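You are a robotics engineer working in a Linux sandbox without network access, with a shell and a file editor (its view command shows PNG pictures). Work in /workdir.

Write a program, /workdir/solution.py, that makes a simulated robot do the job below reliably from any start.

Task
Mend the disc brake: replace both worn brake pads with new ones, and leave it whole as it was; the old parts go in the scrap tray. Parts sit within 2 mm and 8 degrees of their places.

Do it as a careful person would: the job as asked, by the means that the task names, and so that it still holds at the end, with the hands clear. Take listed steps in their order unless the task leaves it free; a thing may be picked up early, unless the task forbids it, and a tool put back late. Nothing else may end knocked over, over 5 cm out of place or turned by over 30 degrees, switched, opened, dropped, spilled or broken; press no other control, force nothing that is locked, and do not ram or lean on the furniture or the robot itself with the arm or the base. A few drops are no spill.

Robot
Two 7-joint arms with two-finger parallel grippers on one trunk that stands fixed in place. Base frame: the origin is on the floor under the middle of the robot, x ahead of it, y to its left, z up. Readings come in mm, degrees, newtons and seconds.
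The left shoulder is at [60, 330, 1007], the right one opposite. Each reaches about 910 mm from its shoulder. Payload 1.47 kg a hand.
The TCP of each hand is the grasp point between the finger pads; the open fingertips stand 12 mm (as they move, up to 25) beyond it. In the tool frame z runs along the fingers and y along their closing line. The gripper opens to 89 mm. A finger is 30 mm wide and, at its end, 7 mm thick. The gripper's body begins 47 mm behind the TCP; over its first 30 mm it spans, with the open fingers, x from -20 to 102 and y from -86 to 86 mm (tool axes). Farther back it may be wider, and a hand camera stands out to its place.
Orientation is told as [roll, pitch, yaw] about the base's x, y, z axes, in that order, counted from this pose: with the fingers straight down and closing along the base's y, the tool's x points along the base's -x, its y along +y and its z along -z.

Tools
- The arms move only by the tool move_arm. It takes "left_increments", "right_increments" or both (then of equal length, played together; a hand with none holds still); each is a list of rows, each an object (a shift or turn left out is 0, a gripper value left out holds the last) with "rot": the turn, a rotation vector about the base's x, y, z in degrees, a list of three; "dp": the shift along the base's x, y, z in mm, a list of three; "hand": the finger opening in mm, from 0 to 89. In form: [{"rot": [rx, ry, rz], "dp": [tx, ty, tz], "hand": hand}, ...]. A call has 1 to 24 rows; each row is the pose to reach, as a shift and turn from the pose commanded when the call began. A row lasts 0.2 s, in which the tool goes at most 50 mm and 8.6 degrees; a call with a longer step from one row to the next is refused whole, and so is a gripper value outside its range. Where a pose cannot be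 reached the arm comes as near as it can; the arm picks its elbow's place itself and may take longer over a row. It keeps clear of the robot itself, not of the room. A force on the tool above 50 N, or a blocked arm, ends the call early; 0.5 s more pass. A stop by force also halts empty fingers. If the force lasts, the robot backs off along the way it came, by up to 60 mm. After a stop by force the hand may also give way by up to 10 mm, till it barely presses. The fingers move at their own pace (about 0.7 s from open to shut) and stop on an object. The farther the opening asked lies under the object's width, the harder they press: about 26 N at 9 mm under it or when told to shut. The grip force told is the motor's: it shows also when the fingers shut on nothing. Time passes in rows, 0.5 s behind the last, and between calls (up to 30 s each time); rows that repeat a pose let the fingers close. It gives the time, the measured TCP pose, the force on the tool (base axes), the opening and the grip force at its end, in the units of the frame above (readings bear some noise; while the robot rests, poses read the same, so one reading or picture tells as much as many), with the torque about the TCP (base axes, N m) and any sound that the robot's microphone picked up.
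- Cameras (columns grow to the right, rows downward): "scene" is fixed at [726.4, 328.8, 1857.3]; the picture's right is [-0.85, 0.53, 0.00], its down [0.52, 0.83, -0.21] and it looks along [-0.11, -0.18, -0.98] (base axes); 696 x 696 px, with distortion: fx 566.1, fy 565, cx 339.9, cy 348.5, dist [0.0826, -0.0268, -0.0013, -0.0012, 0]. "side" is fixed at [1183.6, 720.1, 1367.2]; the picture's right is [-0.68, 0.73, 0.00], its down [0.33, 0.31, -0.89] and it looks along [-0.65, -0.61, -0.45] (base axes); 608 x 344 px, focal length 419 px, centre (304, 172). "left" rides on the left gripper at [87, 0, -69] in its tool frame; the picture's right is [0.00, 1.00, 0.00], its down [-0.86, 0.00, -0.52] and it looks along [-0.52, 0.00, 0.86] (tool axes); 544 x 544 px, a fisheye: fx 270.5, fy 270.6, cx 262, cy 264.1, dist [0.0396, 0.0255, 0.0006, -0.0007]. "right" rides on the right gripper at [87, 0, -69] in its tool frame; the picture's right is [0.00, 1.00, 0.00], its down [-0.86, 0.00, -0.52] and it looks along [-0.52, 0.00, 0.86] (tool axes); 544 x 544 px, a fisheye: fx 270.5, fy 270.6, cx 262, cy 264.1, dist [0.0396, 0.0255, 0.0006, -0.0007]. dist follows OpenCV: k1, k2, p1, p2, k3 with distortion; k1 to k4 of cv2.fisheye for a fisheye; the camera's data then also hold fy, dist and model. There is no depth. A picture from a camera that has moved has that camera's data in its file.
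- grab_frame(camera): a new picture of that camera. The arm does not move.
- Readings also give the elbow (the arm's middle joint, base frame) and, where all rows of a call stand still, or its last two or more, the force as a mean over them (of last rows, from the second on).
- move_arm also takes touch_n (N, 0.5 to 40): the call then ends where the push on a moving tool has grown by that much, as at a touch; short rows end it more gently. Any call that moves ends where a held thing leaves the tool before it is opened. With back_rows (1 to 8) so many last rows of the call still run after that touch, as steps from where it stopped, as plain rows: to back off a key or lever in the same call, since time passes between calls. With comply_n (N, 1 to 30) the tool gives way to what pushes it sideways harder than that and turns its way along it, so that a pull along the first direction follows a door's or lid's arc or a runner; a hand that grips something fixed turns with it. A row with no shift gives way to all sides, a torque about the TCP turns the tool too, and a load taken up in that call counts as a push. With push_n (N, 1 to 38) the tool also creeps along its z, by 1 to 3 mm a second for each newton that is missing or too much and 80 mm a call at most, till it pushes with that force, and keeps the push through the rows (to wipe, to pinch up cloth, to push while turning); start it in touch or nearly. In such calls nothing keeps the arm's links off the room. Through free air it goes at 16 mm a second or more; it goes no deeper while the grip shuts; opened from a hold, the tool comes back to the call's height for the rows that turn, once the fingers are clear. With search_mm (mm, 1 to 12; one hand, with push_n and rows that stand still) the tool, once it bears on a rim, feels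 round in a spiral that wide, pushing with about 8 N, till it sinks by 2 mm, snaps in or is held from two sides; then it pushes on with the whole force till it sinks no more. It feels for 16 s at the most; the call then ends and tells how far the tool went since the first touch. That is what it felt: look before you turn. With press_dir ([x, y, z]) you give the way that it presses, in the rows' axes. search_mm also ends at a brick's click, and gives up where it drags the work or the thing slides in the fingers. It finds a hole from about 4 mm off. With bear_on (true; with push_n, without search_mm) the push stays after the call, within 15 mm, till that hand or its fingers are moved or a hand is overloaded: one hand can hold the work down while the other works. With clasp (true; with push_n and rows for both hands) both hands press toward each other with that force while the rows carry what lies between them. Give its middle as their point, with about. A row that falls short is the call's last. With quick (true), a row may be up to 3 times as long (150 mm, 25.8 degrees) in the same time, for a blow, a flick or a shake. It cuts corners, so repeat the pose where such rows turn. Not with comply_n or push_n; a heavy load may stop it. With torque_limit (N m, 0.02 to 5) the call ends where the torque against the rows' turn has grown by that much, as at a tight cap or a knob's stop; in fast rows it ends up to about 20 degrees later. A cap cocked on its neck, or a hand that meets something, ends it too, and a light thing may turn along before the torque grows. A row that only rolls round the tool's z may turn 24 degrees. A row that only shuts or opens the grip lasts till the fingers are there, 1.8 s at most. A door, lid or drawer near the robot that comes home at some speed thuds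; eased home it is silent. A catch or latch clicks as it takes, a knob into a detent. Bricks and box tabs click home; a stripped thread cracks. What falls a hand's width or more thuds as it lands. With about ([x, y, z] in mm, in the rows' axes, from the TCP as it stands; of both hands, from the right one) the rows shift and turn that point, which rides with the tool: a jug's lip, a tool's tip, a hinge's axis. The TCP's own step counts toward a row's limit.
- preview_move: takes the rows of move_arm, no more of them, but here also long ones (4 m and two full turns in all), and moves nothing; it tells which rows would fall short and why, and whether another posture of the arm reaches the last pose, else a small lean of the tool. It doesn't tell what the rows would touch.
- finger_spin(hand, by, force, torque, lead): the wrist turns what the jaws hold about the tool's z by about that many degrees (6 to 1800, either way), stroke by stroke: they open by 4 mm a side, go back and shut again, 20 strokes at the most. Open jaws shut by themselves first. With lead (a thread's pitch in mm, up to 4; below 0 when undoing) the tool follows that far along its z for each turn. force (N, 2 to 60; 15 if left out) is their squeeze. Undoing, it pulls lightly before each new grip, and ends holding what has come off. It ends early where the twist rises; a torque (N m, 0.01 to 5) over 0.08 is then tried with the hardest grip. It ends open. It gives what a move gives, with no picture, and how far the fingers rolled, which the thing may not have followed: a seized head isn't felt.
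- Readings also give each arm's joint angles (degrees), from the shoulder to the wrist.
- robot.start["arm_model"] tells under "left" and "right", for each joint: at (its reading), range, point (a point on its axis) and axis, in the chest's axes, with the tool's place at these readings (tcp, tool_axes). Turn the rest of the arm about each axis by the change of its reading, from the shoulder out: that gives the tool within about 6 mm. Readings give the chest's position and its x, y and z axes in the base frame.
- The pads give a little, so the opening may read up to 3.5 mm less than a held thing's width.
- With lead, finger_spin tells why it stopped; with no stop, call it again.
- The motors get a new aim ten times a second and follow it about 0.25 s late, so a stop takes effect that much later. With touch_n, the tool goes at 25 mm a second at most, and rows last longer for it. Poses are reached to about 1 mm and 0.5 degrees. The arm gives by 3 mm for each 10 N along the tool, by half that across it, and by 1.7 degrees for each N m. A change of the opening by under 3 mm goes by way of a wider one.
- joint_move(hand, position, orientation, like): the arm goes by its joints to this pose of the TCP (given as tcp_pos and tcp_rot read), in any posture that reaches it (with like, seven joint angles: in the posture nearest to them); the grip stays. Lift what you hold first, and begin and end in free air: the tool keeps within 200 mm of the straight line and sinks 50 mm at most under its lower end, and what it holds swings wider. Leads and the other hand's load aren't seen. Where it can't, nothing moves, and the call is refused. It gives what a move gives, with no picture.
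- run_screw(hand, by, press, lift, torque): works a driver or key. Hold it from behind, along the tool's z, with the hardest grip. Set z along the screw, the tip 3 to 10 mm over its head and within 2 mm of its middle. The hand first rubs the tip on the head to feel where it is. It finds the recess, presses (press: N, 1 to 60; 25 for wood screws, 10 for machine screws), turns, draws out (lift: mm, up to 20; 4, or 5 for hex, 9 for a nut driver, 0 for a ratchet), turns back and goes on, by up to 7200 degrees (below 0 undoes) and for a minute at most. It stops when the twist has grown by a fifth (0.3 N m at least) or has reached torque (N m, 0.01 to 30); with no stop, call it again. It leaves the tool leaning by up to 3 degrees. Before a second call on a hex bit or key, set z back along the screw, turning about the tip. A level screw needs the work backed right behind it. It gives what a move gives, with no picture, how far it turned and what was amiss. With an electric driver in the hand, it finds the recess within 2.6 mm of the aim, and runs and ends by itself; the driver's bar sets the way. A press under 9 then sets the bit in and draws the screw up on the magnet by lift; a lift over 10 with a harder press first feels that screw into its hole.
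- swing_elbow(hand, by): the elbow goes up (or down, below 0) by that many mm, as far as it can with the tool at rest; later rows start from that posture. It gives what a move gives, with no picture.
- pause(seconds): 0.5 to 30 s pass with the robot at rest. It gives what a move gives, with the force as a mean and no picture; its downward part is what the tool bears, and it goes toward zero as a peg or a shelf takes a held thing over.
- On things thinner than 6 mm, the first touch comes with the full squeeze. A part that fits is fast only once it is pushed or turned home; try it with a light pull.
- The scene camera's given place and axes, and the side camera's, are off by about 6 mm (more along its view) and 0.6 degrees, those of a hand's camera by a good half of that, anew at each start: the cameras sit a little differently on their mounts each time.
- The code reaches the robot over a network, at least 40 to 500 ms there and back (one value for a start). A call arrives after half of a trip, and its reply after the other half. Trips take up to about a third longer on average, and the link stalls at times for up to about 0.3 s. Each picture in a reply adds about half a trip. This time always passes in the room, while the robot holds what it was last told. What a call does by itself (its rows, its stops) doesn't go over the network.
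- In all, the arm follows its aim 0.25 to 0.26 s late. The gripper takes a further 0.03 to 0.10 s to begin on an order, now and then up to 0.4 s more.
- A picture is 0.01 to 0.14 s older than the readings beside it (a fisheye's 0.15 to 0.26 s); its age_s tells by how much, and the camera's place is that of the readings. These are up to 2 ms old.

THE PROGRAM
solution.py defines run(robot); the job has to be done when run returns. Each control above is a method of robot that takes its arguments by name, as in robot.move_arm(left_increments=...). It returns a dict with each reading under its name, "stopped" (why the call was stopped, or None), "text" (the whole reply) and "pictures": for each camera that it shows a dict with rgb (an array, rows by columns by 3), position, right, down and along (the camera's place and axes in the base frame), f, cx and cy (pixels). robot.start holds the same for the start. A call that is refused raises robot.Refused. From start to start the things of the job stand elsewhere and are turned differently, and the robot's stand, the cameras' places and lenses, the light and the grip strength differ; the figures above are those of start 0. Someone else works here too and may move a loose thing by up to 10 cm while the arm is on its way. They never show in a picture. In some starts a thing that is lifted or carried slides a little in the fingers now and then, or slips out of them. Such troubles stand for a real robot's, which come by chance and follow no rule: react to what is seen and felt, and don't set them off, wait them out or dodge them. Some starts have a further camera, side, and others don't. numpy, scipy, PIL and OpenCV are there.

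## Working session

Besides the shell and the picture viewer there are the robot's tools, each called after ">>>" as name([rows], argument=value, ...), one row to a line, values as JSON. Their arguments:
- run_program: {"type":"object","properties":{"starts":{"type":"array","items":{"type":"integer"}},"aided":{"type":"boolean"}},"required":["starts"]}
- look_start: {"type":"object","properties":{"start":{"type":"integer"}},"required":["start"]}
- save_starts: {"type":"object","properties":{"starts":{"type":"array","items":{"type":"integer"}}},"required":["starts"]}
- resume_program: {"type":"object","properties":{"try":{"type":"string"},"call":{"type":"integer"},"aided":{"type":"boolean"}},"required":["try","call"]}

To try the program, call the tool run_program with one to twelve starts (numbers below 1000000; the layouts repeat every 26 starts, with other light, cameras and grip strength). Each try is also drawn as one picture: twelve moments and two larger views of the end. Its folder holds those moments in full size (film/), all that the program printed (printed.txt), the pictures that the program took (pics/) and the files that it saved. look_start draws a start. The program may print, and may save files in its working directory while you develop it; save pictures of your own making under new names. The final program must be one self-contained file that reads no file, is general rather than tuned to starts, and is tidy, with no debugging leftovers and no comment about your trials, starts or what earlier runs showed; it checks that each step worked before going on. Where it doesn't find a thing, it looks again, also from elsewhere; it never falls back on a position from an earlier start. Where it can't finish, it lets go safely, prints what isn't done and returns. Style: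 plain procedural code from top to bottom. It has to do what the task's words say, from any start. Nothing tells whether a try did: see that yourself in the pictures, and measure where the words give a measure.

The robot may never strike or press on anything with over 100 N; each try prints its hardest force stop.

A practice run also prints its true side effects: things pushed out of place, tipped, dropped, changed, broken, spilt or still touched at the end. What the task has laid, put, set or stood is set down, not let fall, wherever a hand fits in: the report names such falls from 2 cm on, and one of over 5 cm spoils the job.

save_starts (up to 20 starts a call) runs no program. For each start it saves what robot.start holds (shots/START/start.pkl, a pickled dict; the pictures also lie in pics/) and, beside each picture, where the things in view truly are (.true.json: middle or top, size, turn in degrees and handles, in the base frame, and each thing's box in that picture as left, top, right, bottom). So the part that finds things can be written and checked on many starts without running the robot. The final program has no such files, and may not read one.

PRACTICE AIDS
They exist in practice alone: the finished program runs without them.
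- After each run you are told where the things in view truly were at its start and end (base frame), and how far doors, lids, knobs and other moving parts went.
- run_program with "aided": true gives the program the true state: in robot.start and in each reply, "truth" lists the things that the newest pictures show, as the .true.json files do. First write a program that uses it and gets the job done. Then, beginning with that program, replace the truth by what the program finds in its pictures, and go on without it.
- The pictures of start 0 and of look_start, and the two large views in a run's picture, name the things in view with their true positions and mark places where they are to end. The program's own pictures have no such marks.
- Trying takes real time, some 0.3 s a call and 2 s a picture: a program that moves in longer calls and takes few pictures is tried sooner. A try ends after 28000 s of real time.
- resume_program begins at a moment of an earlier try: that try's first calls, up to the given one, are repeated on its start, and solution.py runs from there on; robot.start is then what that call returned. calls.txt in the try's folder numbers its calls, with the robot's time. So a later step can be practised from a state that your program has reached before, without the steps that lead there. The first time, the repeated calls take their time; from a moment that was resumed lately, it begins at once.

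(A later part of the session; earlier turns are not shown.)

```bash
cd /workdir; cat src/a_geometry.py src/b_shapes.py src/c_arm.py
```

```text
"""Mend the disc brake: pin and spacer out, worn pads to the scrap tray, new pads, spacer and pin in.

Lengths are mm, angles degrees, forces newtons. A pose is a 4x4 matrix. A box is a pose whose last
row holds its half sizes; every solid is a stack of boxes.
"""
import itertools

import cv2
import numpy as np
from scipy.ndimage import gaussian_filter
from scipy.optimize import least_squares
from scipy.sparse.csgraph import dijkstra
from scipy.spatial.transform import Rotation

X, Y, Z = np.eye(3)
HANDS = ("left", "right")
world = {}


class Trouble(Exception):
    """A step did not work."""


def attempt(action, *arguments):
    """Do something that may fail, and tell if it does. True if it worked."""
    try:
        action(*arguments)
    except Exception as trouble:
        print("Setback:", trouble)
        return False
    return True


# ---------------------------------------------------------------- poses and boxes

def shift(x, y=0.0, z=0.0):
    poses = np.tile(np.eye(4), np.broadcast(x, y, z).shape + (1, 1))
    poses[..., 0, 3], poses[..., 1, 3], poses[..., 2, 3] = x, y, z
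    return poses


def turn(axis, degrees=1.0):
    vectors = np.radians(np.asarray(degrees, float))[..., None] * np.asarray(axis, float)
    poses = np.tile(np.eye(4), (vectors.size // 3, 1, 1))
    poses[:, :3, :3] = Rotation.from_rotvec(vectors.reshape(-1, 3)).as_matrix()
    return poses.reshape(vectors.shape[:-1] + (4, 4))


def nudge(values):
    """Pose from three shifts and a rotation vector."""
    values = np.asarray(values, float)
    return shift(values[..., 0], values[..., 1], values[..., 2]) @ turn(values[..., 3:6])


def inverse(poses):
    return np.linalg.inv(poses)


def carry(pose, points):
    return np.asarray(points, float) @ np.swapaxes(pose[..., :3, :3], -1, -2) + (
        pose[:3, 3] if pose.ndim == 2 else pose[..., None, :3, 3])


def difference(first, second):
    """Shift and rotation vector, in base axes, that lead from the first pose to the second."""
    rotation = second[..., :3, :3] @ np.swapaxes(first[..., :3, :3], -1, -2)
    vector = Rotation.from_matrix(rotation.reshape(-1, 3, 3)).as_rotvec(degrees=True)
    return second[..., :3, 3] - first[..., :3, 3], vector.reshape(rotation.shape[:-1])


def length(vectors):
    return np.linalg.norm(vectors, axis=-1)


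def unit(vectors):
    return vectors / (length(vectors)[..., None] + 1e-12)


def combinations(*choices):
    """One array for each list of choices, running through all their combinations."""
    return np.array(list(itertools.product(*choices)), float).T


def solid(*spans):
    """Boxes from rows of (x0, x1, y0, y1, z0, z1)."""
    spans = np.array(spans, float).reshape(-1, 3, 2)
    boxes = shift(*spans.mean(2).T)
    boxes[:, 3, :3] = np.abs(spans[..., 1] - spans[..., 0]) / 2
    return boxes


def placed(poses, boxes):
    moved = np.empty(np.broadcast_shapes(poses[..., None, :, :].shape, boxes.shape))
    moved[..., :3, :] = poses[..., None, :3, :3] @ boxes[..., :3, :]
    moved[..., :3, 3] += poses[..., None, :3, 3]
    moved[..., 3, :] = boxes[..., 3, :]
    return moved


def grown(boxes, margin):
    boxes = boxes.copy()
    boxes[..., 3, :3] += margin
    return boxes


def heights(boxes):
    """The lowest and the highest level of each box."""
    spread = (np.abs(boxes[..., 2, :3]) * boxes[..., 3, :3]).sum(-1)
    return boxes[..., 2, 3] - spread, boxes[..., 2, 3] + spread


def join(*solids):
    return np.concatenate([np.empty((0, 4, 4)), *solids])


def clearance(moving, fixed, enough=30.0):
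    """Least gap between each of the moving solids and the fixed one, by separating axes."""
    gaps = np.full(len(moving), float(enough))
    local = np.einsum("nkc,mca->nkma", moving[..., :3, 3], fixed[:, :3, :3], optimize=True)
    local -= np.einsum("mc,mca->ma", fixed[:, :3, 3], fixed[:, :3, :3])
    apart = length(np.maximum(np.abs(local) - fixed[:, 3, :3], 0))
    n, k, m = np.nonzero(apart < length(moving[..., 3, :3])[..., None] + enough)
    t, ha, hb = local[n, k, m], fixed[m, 3, :3], moving[n, k, 3, :3]
    R = np.swapaxes(fixed[m, :3, :3], 1, 2) @ moving[n, k, :3, :3]
    A = np.abs(R)
    best = (np.abs(t) - ha - (A * hb[:, None]).sum(2)).max(1)
    best = np.maximum(best, (np.abs((t[..., None] * R).sum(1)) - hb - (A * ha[..., None]).sum(1)).max(1))
    near = best < enough
    n, t, ha, hb, R, A, best = (a[near] for a in (n, t, ha, hb, R, A, best))
    one, two = [1, 2, 0], [2, 0, 1]
    across = (np.abs(t[:, two, None] * R[:, one] - t[:, one, None] * R[:, two])
              - ha[:, one, None] * A[:, two] - ha[:, two, None] * A[:, one]
              - hb[:, None, one] * A[:, :, two] - hb[:, None, two] * A[:, :, one])
    across = np.where(A < 0.999, across / np.sqrt(np.maximum(1 - R * R, 1e-6)), -np.inf)
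    np.minimum.at(gaps, n, np.maximum(best, across.max((1, 2), initial=-np.inf)))
    return gaps


def trace(origins, directions, boxes):
    """Where each ray enters and leaves each box, in lengths of its direction."""
    enter, leave = -np.inf, np.inf
    for k in range(3):
        axis, half = boxes[:, :3, k], boxes[:, 3, k]
        start = origins @ axis.T - (boxes[:, :3, 3] * axis).sum(1)
        rate = 1 / (directions @ axis.T + 1e-9)
        middle, spread = -start * rate, half * np.abs(rate)
        enter, leave = np.maximum(enter, middle - spread), np.minimum(leave, middle + spread)
    return enter, leave


def hidden(points, eye, boxes):
    enter, leave = trace(points, eye - points, grown(boxes, -0.15))
    return ((enter < leave) & (leave > 0) & (enter < 1)).any(-1)


# ---------------------------------------------------------------- what the things look like
# The brake's x is the way the pin goes in.

def rod(start, end, radius):
    return join(*placed(turn(X, [0, 45, 90, 135]), solid((start, end, -radius, radius, -0.41 * radius, 0.41 * radius))))


def spots(spacing, *spans):
    """Points spread evenly through the spans."""
    points = []
    for span in np.array(spans, float).reshape(-1, 3, 2):
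        counts = np.maximum(np.round((span[:, 1] - span[:, 0]) / spacing), 1)
        points.append(combinations(*[low + (np.arange(n) + 0.5) / n * (high - low) for (low, high), n in zip(span, counts)]).T)
    return np.concatenate(points)


def pattern(*patches):
    """Points and their colours from pairs of a colour and its points."""
    return (np.concatenate([points for _, points in patches]),
            np.concatenate([np.tile(np.log(np.array(colour) + 8.0), (len(points), 1)) for colour, points in patches]))


def around(x, y, width):
    return [(-x - width, x + width, y, y + width, 0, 0), (-x - width, x + width, -y - width, -y, 0, 0),
            (x, x + width, -y, y, 0, 0), (-x - width, -x, -y, y, 0, 0)]


BENCH_HEIGHT = 820.0
TALLEST, CLUTTER = 275.0, 32.0
WOOD, GREY, RED, NAVY = (190, 155, 110), (100, 100, 105), (210, 50, 45), (55, 75, 115)
YELLOW, GREEN, PAPER, WHITE = (195, 150, 30), (35, 85, 30), (195, 180, 160), (235, 230, 225)

STAND = join(*placed(shift(0.0, np.array([-40, 40])) @ turn(Y, -90), rod(8, 70, 8.5)), solid((-35, 35, -65, 65, 0, 8)))
CALIPER = solid((6.5, 20.5, -27.5, 27.5, 63, 88), (-20.5, -6.5, -27.5, 27.5, 63, 88), (-9, 9, 17.5, 50, 63, 88),
                (-9, 9, -50, -17.5, 63, 88), (6.5, 18, -5.7, 5.7, 88, 101), (-18, -6.5, -5.7, 5.7, 88, 101))
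BRAKE = join(STAND, CALIPER)
RACK = solid((-154, 24, -44, 44, 0, 8),
             (-90, -86, -19.5, 19.5, 8, 19), (-81.2, -77.2, -19.5, 19.5, 8, 23.2),
             (-46, -42, -19.5, 19.5, 8, 19), (-37.2, -33.2, -19.5, 19.5, 8, 23.2),
             (-1, 3, -17.6, 17.6, 8, 27), (6.6, 10.6, -17.6, 17.6, 8, 27),
             (-142, -136.3, -11.7, 11.7, 8, 16.4), (-142, -136.3, 6.3, 11.7, 15, 18.2), (-142, -136.3, -11.7, -6.3, 15, 18.2),
             (-120, -114.3, -11.7, 11.7, 8, 19.8), (-120, -114.3, 2.4, 8, 19, 22.4), (-120, -114.3, -8, -2.4, 19, 22.4))
RACK_BESIDE_BRAKE = shift(0.0, -125.0)
BOLTS = {"brake": combinations((-27, 27), (-57, 57), [8.3]).T, "rack": combinations((-147, 17), (-37, 37), [8.3]).T}
TRAY = solid((-55, 55, -40, 40, 0, 4), (-55, 55, 37, 40, 0, 30), (-55, 55, -40, -37, 0, 30),
             (52, 55, -40, 40, 0, 30), (-55, -52, -40, 40, 0, 30))
TRAY_LOOKS = solid((-55, 55, -37, 37, 0, 30), (-52, 52, -40, 40, 0, 30))
BOARD = shift(0.0, 0.0, 3.0) @ turn(X, -30)
LEAFLET = join(placed(BOARD, solid((-218, 218, -8, 14, 0, 312))), solid((-215, 215, -5, 198, 0, 5), (-160, 160, 110, 198, 0, 190)))
BOTTLE = placed(turn(Y, -90), join(rod(0, 165, 44), rod(165, 228, 68)))
FURNITURE = {"brake": BRAKE, "rack": RACK, "tray": TRAY, "leaflet": LEAFLET, "bottle": BOTTLE}
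TRUNK = solid((-130, 140, -420, 420, -400, -262), (-80, 20, -45, 45, -262, 600))

BRAKE_PATTERN = pattern((RED, spots(6, (-6, 6, -13, 13, 126, 126))), (NAVY, spots(10, (-33, 33, -62, 62, 8, 8))),
                        (WOOD, spots(12, (-50, -38, -68, 80, 0, 0), (38, 50, -68, 80, 0, 0), (-38, 38, 68, 80, 0, 0))))
RACK_PATTERN = pattern((GREY, spots(10, *around(75, 30, 10)) + [-65, -125, 8]), (WOOD, spots(10, *around(93, 48, 10)) + [-65, -125, 0]))
TRAY_PATTERN = pattern((YELLOW, spots(10, (-52, 52, -37, 37, 4, 4), *np.array(around(50, 35, 4)) + [0, 0, 0, 0, 28, 28])),
                       (WOOD, spots(10, *around(60, 45, 12))))
BOTTLE_PATTERN = pattern((GREEN, spots(8, (-14, 14, -14, 14, 84, 124), (-8, 8, -8, 8, 124, 150))), (YELLOW, spots(5, (-7, 7, -7, 7, 166, 176))),
                         (WHITE, spots(6, (-9, 9, -9, 9, 198, 220))), (PAPER, spots(16, *around(45, 45, 16)) + [0, 0, 110]))
DRAWINGS = [(-190, -78, 160, 200), (-168, -100, 200, 250), (-52, 52, 20, 55), (-32, 32, 55, 122), (72, 195, 30, 97),
            (-35, 35, 150, 175), (-20, 20, 175, 232), (100, 168, 148, 172), (113, 155, 172, 232),
            (-175, -95, 20, 48), (-160, -108, 48, 100)]
SHEET = spots(16, (-208, 208, 0, 0, 0, 296))
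INK = np.array([(SHEET[:, 0] > a) & (SHEET[:, 0] < b) & (SHEET[:, 2] > c) & (SHEET[:, 2] < d) for a, b, c, d in DRAWINGS])
LEAFLET_PATTERN = pattern(((35, 42, 58), carry(BOARD, SHEET[INK[:5].any(0)])), ((105, 105, 108), carry(BOARD, SHEET[INK[5:].any(0)])),
                          (PAPER, carry(BOARD, SHEET[~INK.any(0)])))


BITES = (1, 2.4, 4, 6, 8, 10.5, 13)


def pad(colour, thickness, clear):
    plate, head, lining = (0, 1.6, -17, 17, 0, 33), (0, 11.5, -17, 17, 32, 42), (-thickness, 1, -14.5, 14.5, 1.5, 17.5)
    fins = [(0, 11.5, y - 1, y + 1, 32, 42) for y in np.linspace(-16, 16, 8)]
    grips = join(solid(head), placed(turn(X, 90), solid(*[(2.5, 11.5, 32, 42, y - 6, y + 6) for y in (0, -10, 10)])),
                 placed(turn(Z, -90), solid((-11, 11, 0, 11.5, 32, 42))), solid((0, 1.6, -17, 17, 18, 30), (-1, 1.6, -17, 17, 4, 16)),
                 placed(turn(X, 90), solid((-1, 1.6, 0, 42, -8, 8))))
    return dict(kind="pad", colour=colour, coloured=2, grain=2.5, clear=clear, grips=grips, bites=BITES, lead=(0, 0, 0), rests=(-95, 72),
                boxes=solid(plate, head, lining), looks=grown(solid(plate, lining, (0, 2.4, -17, 17, 32, 42), *fins), -0.15))


# For each part: the first few of its boxes have its colour, which is sampled by the grain; looks is the shape whose edges
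# are fitted, and clear the score of a good fit; grips are the blocks that the fingers may take across their y, the best
# first, and bites how far past a block's middle they may reach; lead is the point that goes in first, and rests are the
# leans about y at which the part lies still.
PARTS = {"first new pad": pad("blue", 2.4, 0.65), "second new pad": pad("blue", 2.4, 0.65),
         "first worn pad": pad("brown", 1.0, 0.5), "second worn pad": pad("brown", 1.0, 0.5),
         "spacer": dict(kind="spacer", colour="red", coloured=2, grain=2.0, clear=0.6, bites=BITES, lead=(0, 0, 0), rests=(-82, 82),
                        boxes=solid((-1.4, 1.4, -13.6, 13.6, 0, 39), (-7, 7, -14, 14, 38, 52)),
                        looks=solid((-1.4, 1.4, -13.6, 13.6, 0.6, 39), *[(-x, x, -y, y, 37.8, 51.7) for x, y in ((6.6, 11.5), (4.6, 13.6))]),
                        grips=join(solid((-6, 6, -14, 14, 39, 51)), placed(turn(Z, 90), solid((-11, 11, -7, 7, 39, 51))))),
         "pin": dict(kind="pin", colour="yellow", coloured=4, grain=1.5, clear=0.5, bites=(3.1, 4.4), lead=(33, 0, 0), rests=(0, 6),
                     boxes=join(rod(-11.6, 0, 5.2), solid((0, 35, -1.9, 1.9, -1.9, 1.9))),
                     looks=join(rod(-11.3, 0, 5.25), rod(-1, 35, 1.05)), grips=solid((-12, 0, -5.5, 5.5, -2.4, 2.4)))}
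NEW_PADS, WORN_PADS = list(PARTS)[:2], list(PARTS)[2:4]

# For each fixture and kind of part: the seated poses, the way out of them, the steps in which to feel for the opening,
# the distance from home at which the part has surely entered, and the hardest push that it may get from there on.
EITHER_WAY = turn(Z, [0, 180])
SEATS = {("brake", "pad"): (EITHER_WAY @ shift(4.2, 0, 70), 45 * Z, (0.6 * X, 0.8 * Y), 16, 12),
         ("brake", "spacer"): (EITHER_WAY @ shift(0, 0, 74), 42 * Z, (0.6 * X, 0.8 * Y), 15, 12),
         ("brake", "pin"): (shift([-17.5], 0, 95), -40 * X, (0.6 * Z, 0.7 * Y), 30, 22),
         ("rack", "pad"): (join(*[shift(x, 0, 8.3) @ EITHER_WAY @ shift(0.4) for x in (-83.6, -39.6)]), 20 * Z, (0.6 * X, 0 * Y), 8, 8),
         ("rack", "spacer"): (shift(4.8, 0, 8.1) @ EITHER_WAY, 24 * Z, (0.6 * X, 0 * Y), 15, 8),
         ("rack", "pin"): (shift([-133], 0, 22.1), 10 * Z, (0.7 * Y, 0 * X), 0, 0)}

# ---------------------------------------------------------------- the arms

def tip_length(opening):
    """How far the fingertips stand beyond the TCP."""
    return np.sqrt(55.0 ** 2 - (opening / 2 - 9) ** 2) - 29.7


def gripper(opening, widest=0.0):
    """The hand in the tool frame, fingers first, with the room that they sweep when they open to widest."""
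    tip, inner, outer = tip_length(opening), opening / 2, max(opening, widest) / 2
    finger = [(12.5, 7, tip - 11, tip), (15, 7, tip - 11, tip - 2.5), (15, 13, tip - 40, tip - 11), (15, 15, -47, tip - 40)]
    knuckle = placed(shift(0, outer + 22, tip - 65.5) @ turn(X, -38), solid((-7, 7, -24, 24, -16, 16)))
    return join(solid(*[(-x, x, side * inner, side * (outer + y), z0, z1) for x, y, z0, z1 in finger for side in (-1, 1)]),
                *placed(EITHER_WAY, knuckle),
                solid((-20, 27, -52, 52, -62, -46), (-29, 32, -53, 53, -90, -62), (-38, 38, -52, 52, -160, -90),
                      (-48, 48, -48, 48, -300, -150), (-58, -28, -20, 20, -120, -79),
                      (70, 111, -22, 22, -97, -60), (34, 85, -16, 16, -125, -85)))


def link(start, end, across, half_width, half_depth, overhang):
    along = unit(end - start)
    across = unit(across - along * (across @ along))
    box = shift(*(start + end) / 2)
    box[:3, :3] = np.stack([along, across, np.cross(along, across)], 1)
    box[3, :3] = length(end - start) / 2 + overhang, half_width, half_depth
    return box


def build_arm(model, chest):
    points, axes = carry(chest, model["point"]), unit(np.array(model["axis"]) @ chest[:3, :3].T)
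    twists = np.zeros((7, 4, 4))
    twists[:, :3, :3] = np.cross(np.eye(3), axes[:, None])
    twists[:, :3, 3] = np.cross(points, axes)
    tool = shift(*model["tcp"])
    tool[:3, :3] = Rotation.from_matrix(np.array(model["tool_axes"]).T).as_matrix()
    tool = chest @ tool
    shoulder, elbow, wrist = points[[1, 3, 5]]
    forearm, bend = axes[4] * ((wrist - elbow) @ axes[4]), wrist + 27 * np.sign(shoulder[1]) * axes[5]
    links = np.array([link(shoulder, elbow, axes[3], 105, 70, 50), link(wrist - forearm, wrist - forearm / 2, axes[3], 85, 60, 50),
                      link(bend - forearm / 2, bend, axes[5], 78, 48, 22), link(bend, bend + forearm / 99, axes[5], 78, 24, 44)])
    limits = np.array(model["range"]) + [10, -10]
    limits[3] = 37, 160
    return dict(at=np.array(model["at"]), limits=limits, points=points, axes=axes,
                twists=twists, tool=tool, links=links, mount=np.zeros(6), gauged=False, holds=None)


def link_frames(hand, joints):
    arm = world[hand]
    angles = np.radians(joints - arm["at"])[..., None, None]
    frames = np.eye(4) + np.sin(angles) * arm["twists"] + (1 - np.cos(angles)) * (arm["twists"] @ arm["twists"])
    for i in range(1, 7):
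        frames[:, i] = frames[:, i - 1] @ frames[:, i]
    return frames


def tool_at(hand, joints):
    return link_frames(hand, joints)[:, 6] @ world[hand]["tool"]


def arm_boxes(hand, joints):
    frames = link_frames(hand, joints)[:, [2, 3, 4, 4]]
    return placed(frames, world[hand]["links"][:, None])[:, :, 0]


def solve(hand, targets, joints, steps, level_elbow=0):
    """Joint angles for the targets, by least change from those given, and whether each is reached within limits.

    During the first level_elbow steps the elbow is drawn up over the line from shoulder to wrist.
    """
    arm, joints = world[hand], np.array(joints, float)
    for step in range(steps + 1):
        frames = link_frames(hand, joints)
        tools = frames[:, 6] @ arm["tool"]
        offset, twist = difference(tools, targets)
        error = np.hstack([offset, 200 * np.radians(twist)])
        if step == steps:
            break
        axes = (frames[..., :3, :3] @ arm["axes"][..., None])[..., 0]
        points = (frames[..., :3, :3] @ arm["points"][..., None])[..., 0] + frames[..., :3, 3]
        rates = np.concatenate([np.cross(axes, tools[:, None, :3, 3] - points), 200 * axes], 2)
        wish = -np.radians(joints) * np.eye(7)[2] * (step < level_elbow)
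        error -= (wish[..., None] * rates).sum(1)
        gram = np.swapaxes(rates, 1, 2) @ rates + 60 * np.eye(6)
        change = np.degrees(wish + (rates @ np.linalg.solve(gram, error[..., None]))[..., 0])
        joints += change * np.minimum(1, 25 / (np.abs(change).max(1, keepdims=True) + 1e-9))
        if step < level_elbow:
            joints[:, 6] = (joints[:, 6] + 180) % 360 - 180
    return joints, (length(error) < 0.5) & (limit_margin(hand, joints) > 0)


def limit_margin(hand, joints):
    low, high = world[hand]["limits"].T
    return np.minimum(joints - low, high - joints).min(1)


def postures(hand, targets):
    """The elbow-up posture for each tool pose, and whether there is one."""
    arm = world[hand]
    to_wrist = carry(targets, [[0, 0, -247]])[:, 0] - arm["points"][0]
    joints = np.tile([0.0, 10, 0, 90, 0, 70, 0], (len(targets), 1))
    joints[:, 0] = np.degrees(np.arctan2(to_wrist[:, 1], to_wrist[:, 0])) * np.sign(arm["axes"][0, 2])
    frames = link_frames(hand, joints)[:, 6]
    joints[:, 6] = (difference(frames @ arm["tool"], targets)[1] * (frames[:, :3, :3] @ arm["axes"][6])).sum(1)
    joints, reached = solve(hand, targets, joints, 16, level_elbow=12)
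    return joints, reached & (np.abs(joints[:, 2]) < 45) & (np.abs(joints[:, 4]) < 130)


def arm_clearance(hand, joints, load, fixed, enough=30.0):
    """Least gap between the fixed solid and the arm with the load, which is given in the tool frame."""
    return clearance(np.concatenate([arm_boxes(hand, joints), placed(tool_at(hand, joints), load)], 1), fixed, enough)
```

```bash
cd /workdir; cut -c1-210 runs/032_start161/printed.txt | sed -n 1,140p
```

```text
  47.7 SURVEY right [659.92 -50.51 820.01] [('tray', array([-101.,   65.])), ('bottle', array([ 208., -146.])), ('leaflet', array([-102.,  318.]))] cpu11
  63.0   locate first new pad [ 38.86 -95.82  12.06] x[-0.08  0.04  1.  ] z[-0.9   0.42 -0.09] q1.11 cpu3
  81.1   locate second new pad [-105.28  -56.79    4.74] x[0.11 0.03 0.99] z[ 0.99  0.09 -0.11] q1.14 cpu3
  81.1 PLAN first new pad -> bench right g3 th90 b4 a4 [ 94.44 110.15   3.92] x[-0.01 -0.09  1.  ] z[-0.1  -0.99 -0.09] m10 cpu9
 100.5   shows first new pad 0.93
 106.6    slide [  0.45 -84.82  36.79] err [-0.04  0.13 -0.04] F [0.5 0.7 0.8] w 9.7 28.0  
 117.7   hold first new pad [-0.4  0.1  0.8  0.2] lead [-0.4  0.  -0.8] q0.94/0.94
 124.0    slide [97.61 69.54 29.09] err [ 0.97 -0.85 15.38] F [ 0.2 -0.   0.6] w 9.7 27.8 2.5 T
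 142.0   locate first new pad [ 95.35 109.4    3.95] x[-0.01 -0.08  1.  ] z[-0.1  -0.99 -0.08] q1.24 cpu3
 142.0 PLAN first new pad -> rack left g0 th60 b4 a10 [ -40.01 -124.86    8.3 ] x[-1.  0.  0.] z[0. 0. 1.] m10 cpu0
 187.0   shows first new pad 0.79
 193.1    slide [91.53 68.92 28.89] err [ 0.33  0.36 -0.24] F [0.5 0.1 1.5] w 34.1 28.3  
 203.9   hold first new pad [ 0.2 -0.   0.6 -0.3] lead [ 0.5  0.  -0.2] q1.13/1.13
 209.7    slide [ -67.89 -124.08   61.39] err [-0.04  0.77 17.36] F [-0.7  0.4  0.3] w 34.1 27.9 3.5 T
 213.4    slide [ -67.89 -124.28   61.29] err [-0.04  0.57 17.26] F [-0.  -0.3  0.9] w 34.1 27.9 3.75 T
 217.7    slide [ -68.69 -125.08   58.09] err [-0.24 -0.23 14.06] F [-0.8  0.8  0.2] w 34.1 27.6 4.0 T
 223.3    slide [ -68.39 -124.18   46.19] err [0.18 0.78 2.16] F [ 0.6 -0.5  1.1] w 34.1 27.4 3.75 T
 240.2   locate first new pad [ -39.2  -124.28    7.84] x[-1.   -0.01 -0.07] z[-0.07  0.01  1.  ] q1.20 cpu2
 240.2 PLAN pin -> rack left g0 th0f b3 a10 [-133.   -124.85   22.1 ] x[ 1. -0.  0.] z[0. 0. 1.] m10 cpu0
 254.8    slide [-33.91   0.5  116.69] err [-0.41  0.49 -0.4 ] F [ 0.9 -1.4 -0.5] w 11.3 27.5  
 257.1    slide [-73.31  -0.38 118.49] err [ 0.19 -0.39  1.4 ] F [-0.5  0.5  0. ] w 10.5 27.8 20  heard: pop
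 261.6   hold pin [ 0.  -0.  -0.6  0. ] lead [0.  0.  0.6] q0.84/0.84
 267.9    slide [-149.09 -125.03   44.09] err [ 0.33 -0.19  2.7 ] F [-0.3  0.1  0.5] w 10.5 27.9 3.5 T
 284.7   locate pin [-132.87 -124.78   22.53] x[1.   0.   0.02] z[-0.02 -0.    1.  ] q1.31 cpu9
 284.7 PLAN spacer -> rack left g0 th-30 b6 a10 [   4.8  -124.87    8.1 ] x[ 1. -0.  0.] z[0. 0. 1.] m10 cpu1
 306.2    slide [ -0.81   0.18 140.89] err [0.06 0.18 0.37] F [ 1.   0.2 -0.4] w 28.1 27.4  
 313.8   hold spacer [ 0.2  0.2 -0.3 -0.2] lead [-0.1  0.2  0.1] q1.25/1.25
 321.4    slide [   3.51 -125.33   74.79] err [-0.47 -0.45  2.5 ] F [-0.  -0.4 -0.6] w 28.1 27.9 3.5 T
 338.6   locate spacer [   5.75 -125.35    8.44] x[-1.   -0.01 -0.01] z[-0.01 -0.    1.  ] q1.06 cpu3
 338.6 PLAN first worn pad -> tray left g0 th-30 b8 a10 [-125.54  103.09    5.13] x[ 0.38 -0.59 -0.71] z[ 0.38 -0.59  0.71] m10 cpu3
 360.5    slide [ 10.49   0.17 126.49] err [0.23 0.17 0.01] F [0.  0.5 0. ] w 33.6 27.9  
 365.4 REFUSED [27. 47. -4. 44. 17. 79. 94.] [ 26.  51.   0.  53. -14.  68.  64.] it found no way there; nothing moved
 369.0   hold first worn pad [-0.2 -0.   0.4  0.9] lead [-0.1  0.1  0.2] q1.23/1.23
 373.9    slide [-100.87   66.14   50.09] err [ 0.54  0.4  24.39] F [-0.6  0.2  0.8] w 33.6 27.8 2.5 T
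 377.0 Setback: the first worn pad did not go into its place
 378.7 PLAN first worn pad -> tray left g0 th-30 b8 a10 [-125.54  103.09    5.13] x[ 0.38 -0.59 -0.71] z[ 0.38 -0.59  0.71] m10 cpu0
 380.8   hold first worn pad [-0.1  0.1  0.2  0.8] lead [0.  0.2 0.3] q1.26/1.26
 384.5    slide [-100.57   65.74   49.89] err [ 0.84 -0.    1.19] F [ 0.4 -0.4  0.6] w 33.6 27.8 3 T
 387.7 Setback: the first worn pad did not go into its place
 389.4 PLAN first worn pad -> tray left g0 th-30 b8 a10 [-125.54  103.09    5.13] x[ 0.38 -0.59 -0.71] z[ 0.38 -0.59  0.71] m10 cpu0
 391.5   hold first worn pad [-0.2  0.2  0.2  0.8] lead [0.1 0.2 0.3] q1.26/1.26
 396.2    slide [-101.47   65.04   47.79] err [-0.06 -0.7  22.09] F [ 0.3 -0.  -0.5] w 33.6 27.8 2.5 T
 399.3 Setback: the first worn pad did not go into its place
 401.0 PLAN first worn pad -> bench left g0 th-30 b8 a10 [137.81  17.71  15.2 ] x[-0.48  0.86 -0.17] z[-0.44 -0.07  0.9 ] m10 cpu6
 408.6 REFUSED [ 30.  52.   2.  45. -15.  70.   9.] [ 37.  50.   2.  58. -18.  44. -95.] it found no way there; nothing moved
 413.6   hold first worn pad [-0.4  0.1  0.6  0.6] lead [-0.2  0.1 -0.2] q1.21/1.22
 421.9    slide [109.9   19.01  56.09] err [-0.22 -0.45  6.17] F [-0.6  0.  -0.5] w 33.6 28.0 2.5 T
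 440.9   locate first worn pad [147.19  12.07   1.17] x[-0.25  0.21 -0.95] z[-0.71  0.63  0.33] q1.41 cpu3
 440.9 PLAN first worn pad -> tray right g5 th-60 b4 a-7 [-98.86  61.78   5.52] x[ 0.17 -0.26 -0.95] z[ 0.52 -0.8   0.31] m10 cpu1
 460.7   shows first worn pad 0.86
 466.8    slide [131.7   26.3   29.99] err [-0.09  0.67  0.09] F [ 0.   0.3 -0.1] w 34.1 27.8  
 477.4   hold first worn pad [ 0.1  0.1  0.2 -1. ] lead [ 0.1  0.  -0.4] q1.07/1.08
 484.3    slide [-88.19  44.43  33.89] err [-0.74  0.32 14.9 ] F [ 0.5 -0.6  0.6] w 34.1 27.8 2.5 T
 502.1   locate first worn pad [-99.56  62.08   5.26] x[ 0.17 -0.29 -0.94] z[ 0.51 -0.79  0.34] q1.16 cpu3
 502.1 PLAN second worn pad -> tray right g0 th0f b11 a-4 [-103.77  103.71    4.  ] x[0.15 0.69 0.71] z[-0.15 -0.69  0.71] m10 cpu3
 519.7    slide [-13.21   0.08 121.39] err [0.24 0.08 0.17] F [-0.4 -0.9  0.9] w 34.0 27.7  
 529.1   hold second worn pad [ 0.2  0.1  0.4 -1.4] lead [ 0.1 -0.3 -0.5] q1.43/1.45
 532.1    slide [-110.37   74.84   72.19] err [-0.32  0.35 17.55] F [-0.1  0.6  0.5] w 34.0 28.4 3 T
 535.9 Setback: the second worn pad did not go into its place
 537.6 PLAN second worn pad -> tray right g0 th0f b10 a-3 [-103.77  103.71    4.  ] x[0.15 0.69 0.71] z[-0.15 -0.69  0.71] m10 cpu0
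 539.7   hold second worn pad [-0.1  0.1 -4.4 29.6] lead [ 1.9  8.6 14.7] q0.79/1.34
         applied 17.1
 539.7 Setback: the second worn pad has slid in the fingers
 542.1 PLAN second worn pad -> bench right g5 th30f b-1 a-3 [123.78  25.78   9.46] x[-0.91 -0.14  0.4 ] z[ 0.41 -0.03  0.91] m10 cpu7
 554.7   hold second worn pad [-0.5  0.1  0.2  0.8] lead [ 0.2  0.1 -0.1] q1.40/1.40
 562.0    slide [127.1   21.8   49.29] err [ 0.14 -0.24  7.31] F [-0.5 -0.6  0.4] w 34.0 28.0 2.5 T
 581.4   locate second worn pad [103.34  17.71   1.33] x[0.02 0.02 1.  ] z[ 0.96  0.27 -0.02] q1.52 cpu3
 581.4 PLAN second worn pad -> tray right g3 th90 b4 a3 [-116.21   68.37    4.11] x[ 0.27 -0.42  0.87] z[-0.47  0.73  0.5 ] m10 cpu1
 591.1   shows second worn pad 0.89
 597.6    slide [137.71  34.89  28.49] err [0.04 0.01 0.  ] F [ 0.5 -1.3  0.2] w 9.8 27.7  
 608.0   hold second worn pad [-0.3 -0.2 -0.1  0.5] lead [ 0.3 -0.  -0. ] q0.76/0.78
 611.5    slide [-128.87   78.05   61.99] err [1.08 1.3  8.99] F [-0.7 -0.3  0.6] w 9.8 27.6 3 T
 615.6 Setback: the second worn pad did not go into its place
 617.3 PLAN second worn pad -> tray right g3 th90 b4 a3 [-108.3    82.62    4.  ] x[-0.15 -0.69  0.71] z[0.15 0.69 0.71] m10 cpu0
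 620.9   hold second worn pad [ 0.6  0.7 -1.4  2.1] lead [-0.9 -0.1  1.3] q0.72/0.89
 625.9    slide [-114.76   86.85   55.59] err [-0.09  0.55  1.51] F [0.3 0.2 0.6] w 9.8 27.7 3 T
 629.8 Setback: the second worn pad did not go into its place
 631.5 PLAN second worn pad -> tray right g3 th90 b4 a3 [-116.21   68.37    4.11] x[ 0.27 -0.42  0.87] z[-0.47  0.73  0.5 ] m10 cpu0
 635.1   hold second worn pad [-0.   0.  -0.4  0.3] lead [ 0.1 -0.1  0.3] q0.76/0.76
 640.2    slide [-129.97   77.05   52.39] err [ 1.86 -2.6  20.39] F [ 1.1 -1.1  1.1] w 9.8 27.7 2.5 T
 659.9   locate second worn pad [-100.95   51.82   17.34] x[-0.18  0.26  0.95] z[-0.58  0.75 -0.32] q1.11 cpu3
 659.9 PLAN first new pad -> brake right g5 th0f b0 a-5 [ 4.2 -0.  70. ] x[ 1. -0.  0.] z[0. 0. 1.] m10 cpu2
 668.8   shows first new pad 0.95
 674.9    slide [ -48.49 -123.79   56.79] err [-0.6   0.11  0.07] F [ 0.7 -0.1  0.7] w 34.1 27.6  
 683.7   hold first new pad [-0.5  0.2  0.5 -1. ] lead [-1.  -0.2 -0.4] q1.22/1.23
 696.0    slide [ 10.09  -0.33 119.19] err [ 0.52 -0.33  3.32] F [ 0.6 -0.3  1.4] w 34.1 28.0 3.5 T
 704.6   shows first new pad 0.83
 704.6 PLAN second new pad -> bench right g1 th120 b-3 a-1 [ 94.57 -73.26   3.92] x[-0.01 -0.09  1.  ] z[-0.17 -0.98 -0.09] m10 cpu8
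 719.4   shows second new pad 0.90
 725.6    slide [-64.25 -65.39  32.99] err [0.32 0.26 0.71] F [-0.6  0.   0.3] w 9.9 27.7  
 733.8   hold second new pad [ 0.1  0.2 -1.1  0.2] lead [-0.5 -0.2  1. ] q1.11/1.14
 740.7    slide [  75.92 -109.77   33.09] err [ 0.25  0.55 15.16] F [-0.3  0.   0.9] w 9.9 27.4 2.5 T
 760.6   locate second new pad [ 94.13 -72.56   4.48] x[ 0.  -0.1  1. ] z[-0.16 -0.98 -0.1 ] q0.95 cpu2
 760.6 PLAN second new pad -> rack right g0 th30f b4 a-10 [ -40.   -124.86    8.3 ] x[-1.  0.  0.] z[0. 0. 1.] m10 cpu0
 772.6   shows second new pad 0.91
 779.9    slide [  85.81 -123.18   24.09] err [-0.12  0.67 -0.15] F [-0.3 -0.4  1.4] w 34.0 28.5  
 791.6   hold second new pad [-0.4  0.1  0.   1.8] lead [-0.6  0.1 -0.2] q0.99/0.99
 796.0    slide [ -63.99 -124.09   72.09] err [ 0.26  0.77 17.17] F [-0.1  0.7  1.2] w 34.0 27.6 3.5 T
 802.3    slide [ -63.99 -124.19   57.49] err [0.26 0.67 2.57] F [-0.8 -0.1  0.5] w 34.0 28.2 3.75 T
 817.8   locate second new pad [ -40.5  -123.95    8.26] x[-1.   -0.   -0.04] z[-0.04 -0.01  1.  ] q1.21 cpu3
 817.8 PLAN second new pad -> brake right g0 th0f b13 a-7 [-4.2  0.  70. ] x[-1.  0.  0.] z[0. 0. 1.] m10 cpu1
 826.5   shows second new pad 0.97
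 832.7    slide [ -54.99 -123.89   56.19] err [ 0.19  0.28 -0.13] F [ 1.  -0.3  1.5] w 34.0 27.5  
 839.4   hold second new pad [-0.2  0.2  0.5 -0.3] lead [ 0.4  0.2 -0.5] q1.13/1.13
 851.1    slide [-17.01   0.19 118.69] err [-0.33  0.19  2.91] F [0.3 0.2 0.5] w 34.0 27.9 3.5 T
 859.5   shows second new pad 0.80
 859.5 PLAN spacer -> brake right g0 th0 b4 a-0 [ 0.  0. 74.] x[ 1. -0.  0.] z[0. 0. 1.] m10 cpu1
 865.8   shows spacer 0.83
 872.3    slide [   5.71 -125.33   74.59] err [0.35 0.21 0.42] F [-0.3  0.4 -0.4] w 28.0 27.9  
 879.3   hold spacer [-0.2  0.3 -0.1  0.3] lead [-0.   0.3  0.1] q1.00/1.00
 890.6    slide [  0.39   0.18 140.39] err [0.03 0.18 2.59] F [0.  0.  0.5] w 28.0 27.9 3.5 T
 898.8   shows spacer 0.72
 898.8 PLAN pin -> brake left g0 th0f b3 a10 [-17.5  -0.   95. ] x[ 1. -0.  0.] z[0. 0. 1.] m10 cpu0
 908.8   shows pin 0.66
 914.3    slide [-150.39 -125.13   44.39] err [-1.52 -0.29  0.2 ] F [ 0.7  1.2 -0.8] w 11.0 27.8  
 920.1   hold pin [ 0.  -0.1 -0.3  0. ] lead [0.  0.1 0.3] q0.99/1.00
 928.6    slide [-49.71   0.01 116.89] err [-17.19   0.01  -0.3 ] F [-1.3  0.9 -0.1] w 11.0 27.6 3.5 T
 933.0    slide [-34.71   0.5  117.09] err [-5.19  0.5  -0.1 ] F [-10.2  -4.7   1.9] w 11.0 28.0 13.2  heard: snap
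 939.8   shows pin 0.56
The brake has its new pads, and the worn ones are in the scrap tray.
END  944.5

                                                                                                   
                                                                                                   
                                                                                                   
                                                                                                   
                                                                                                   
                                                                                                   
                                                                                                   
                                                                                                   
                                                                                                   
                                                                                                   
                                                                                                   
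                                                                                                   
                                                                                                   
                                                                                                   
                                                                                                   
                                                                                                   
                                                                                                   
                                                                                                   
```

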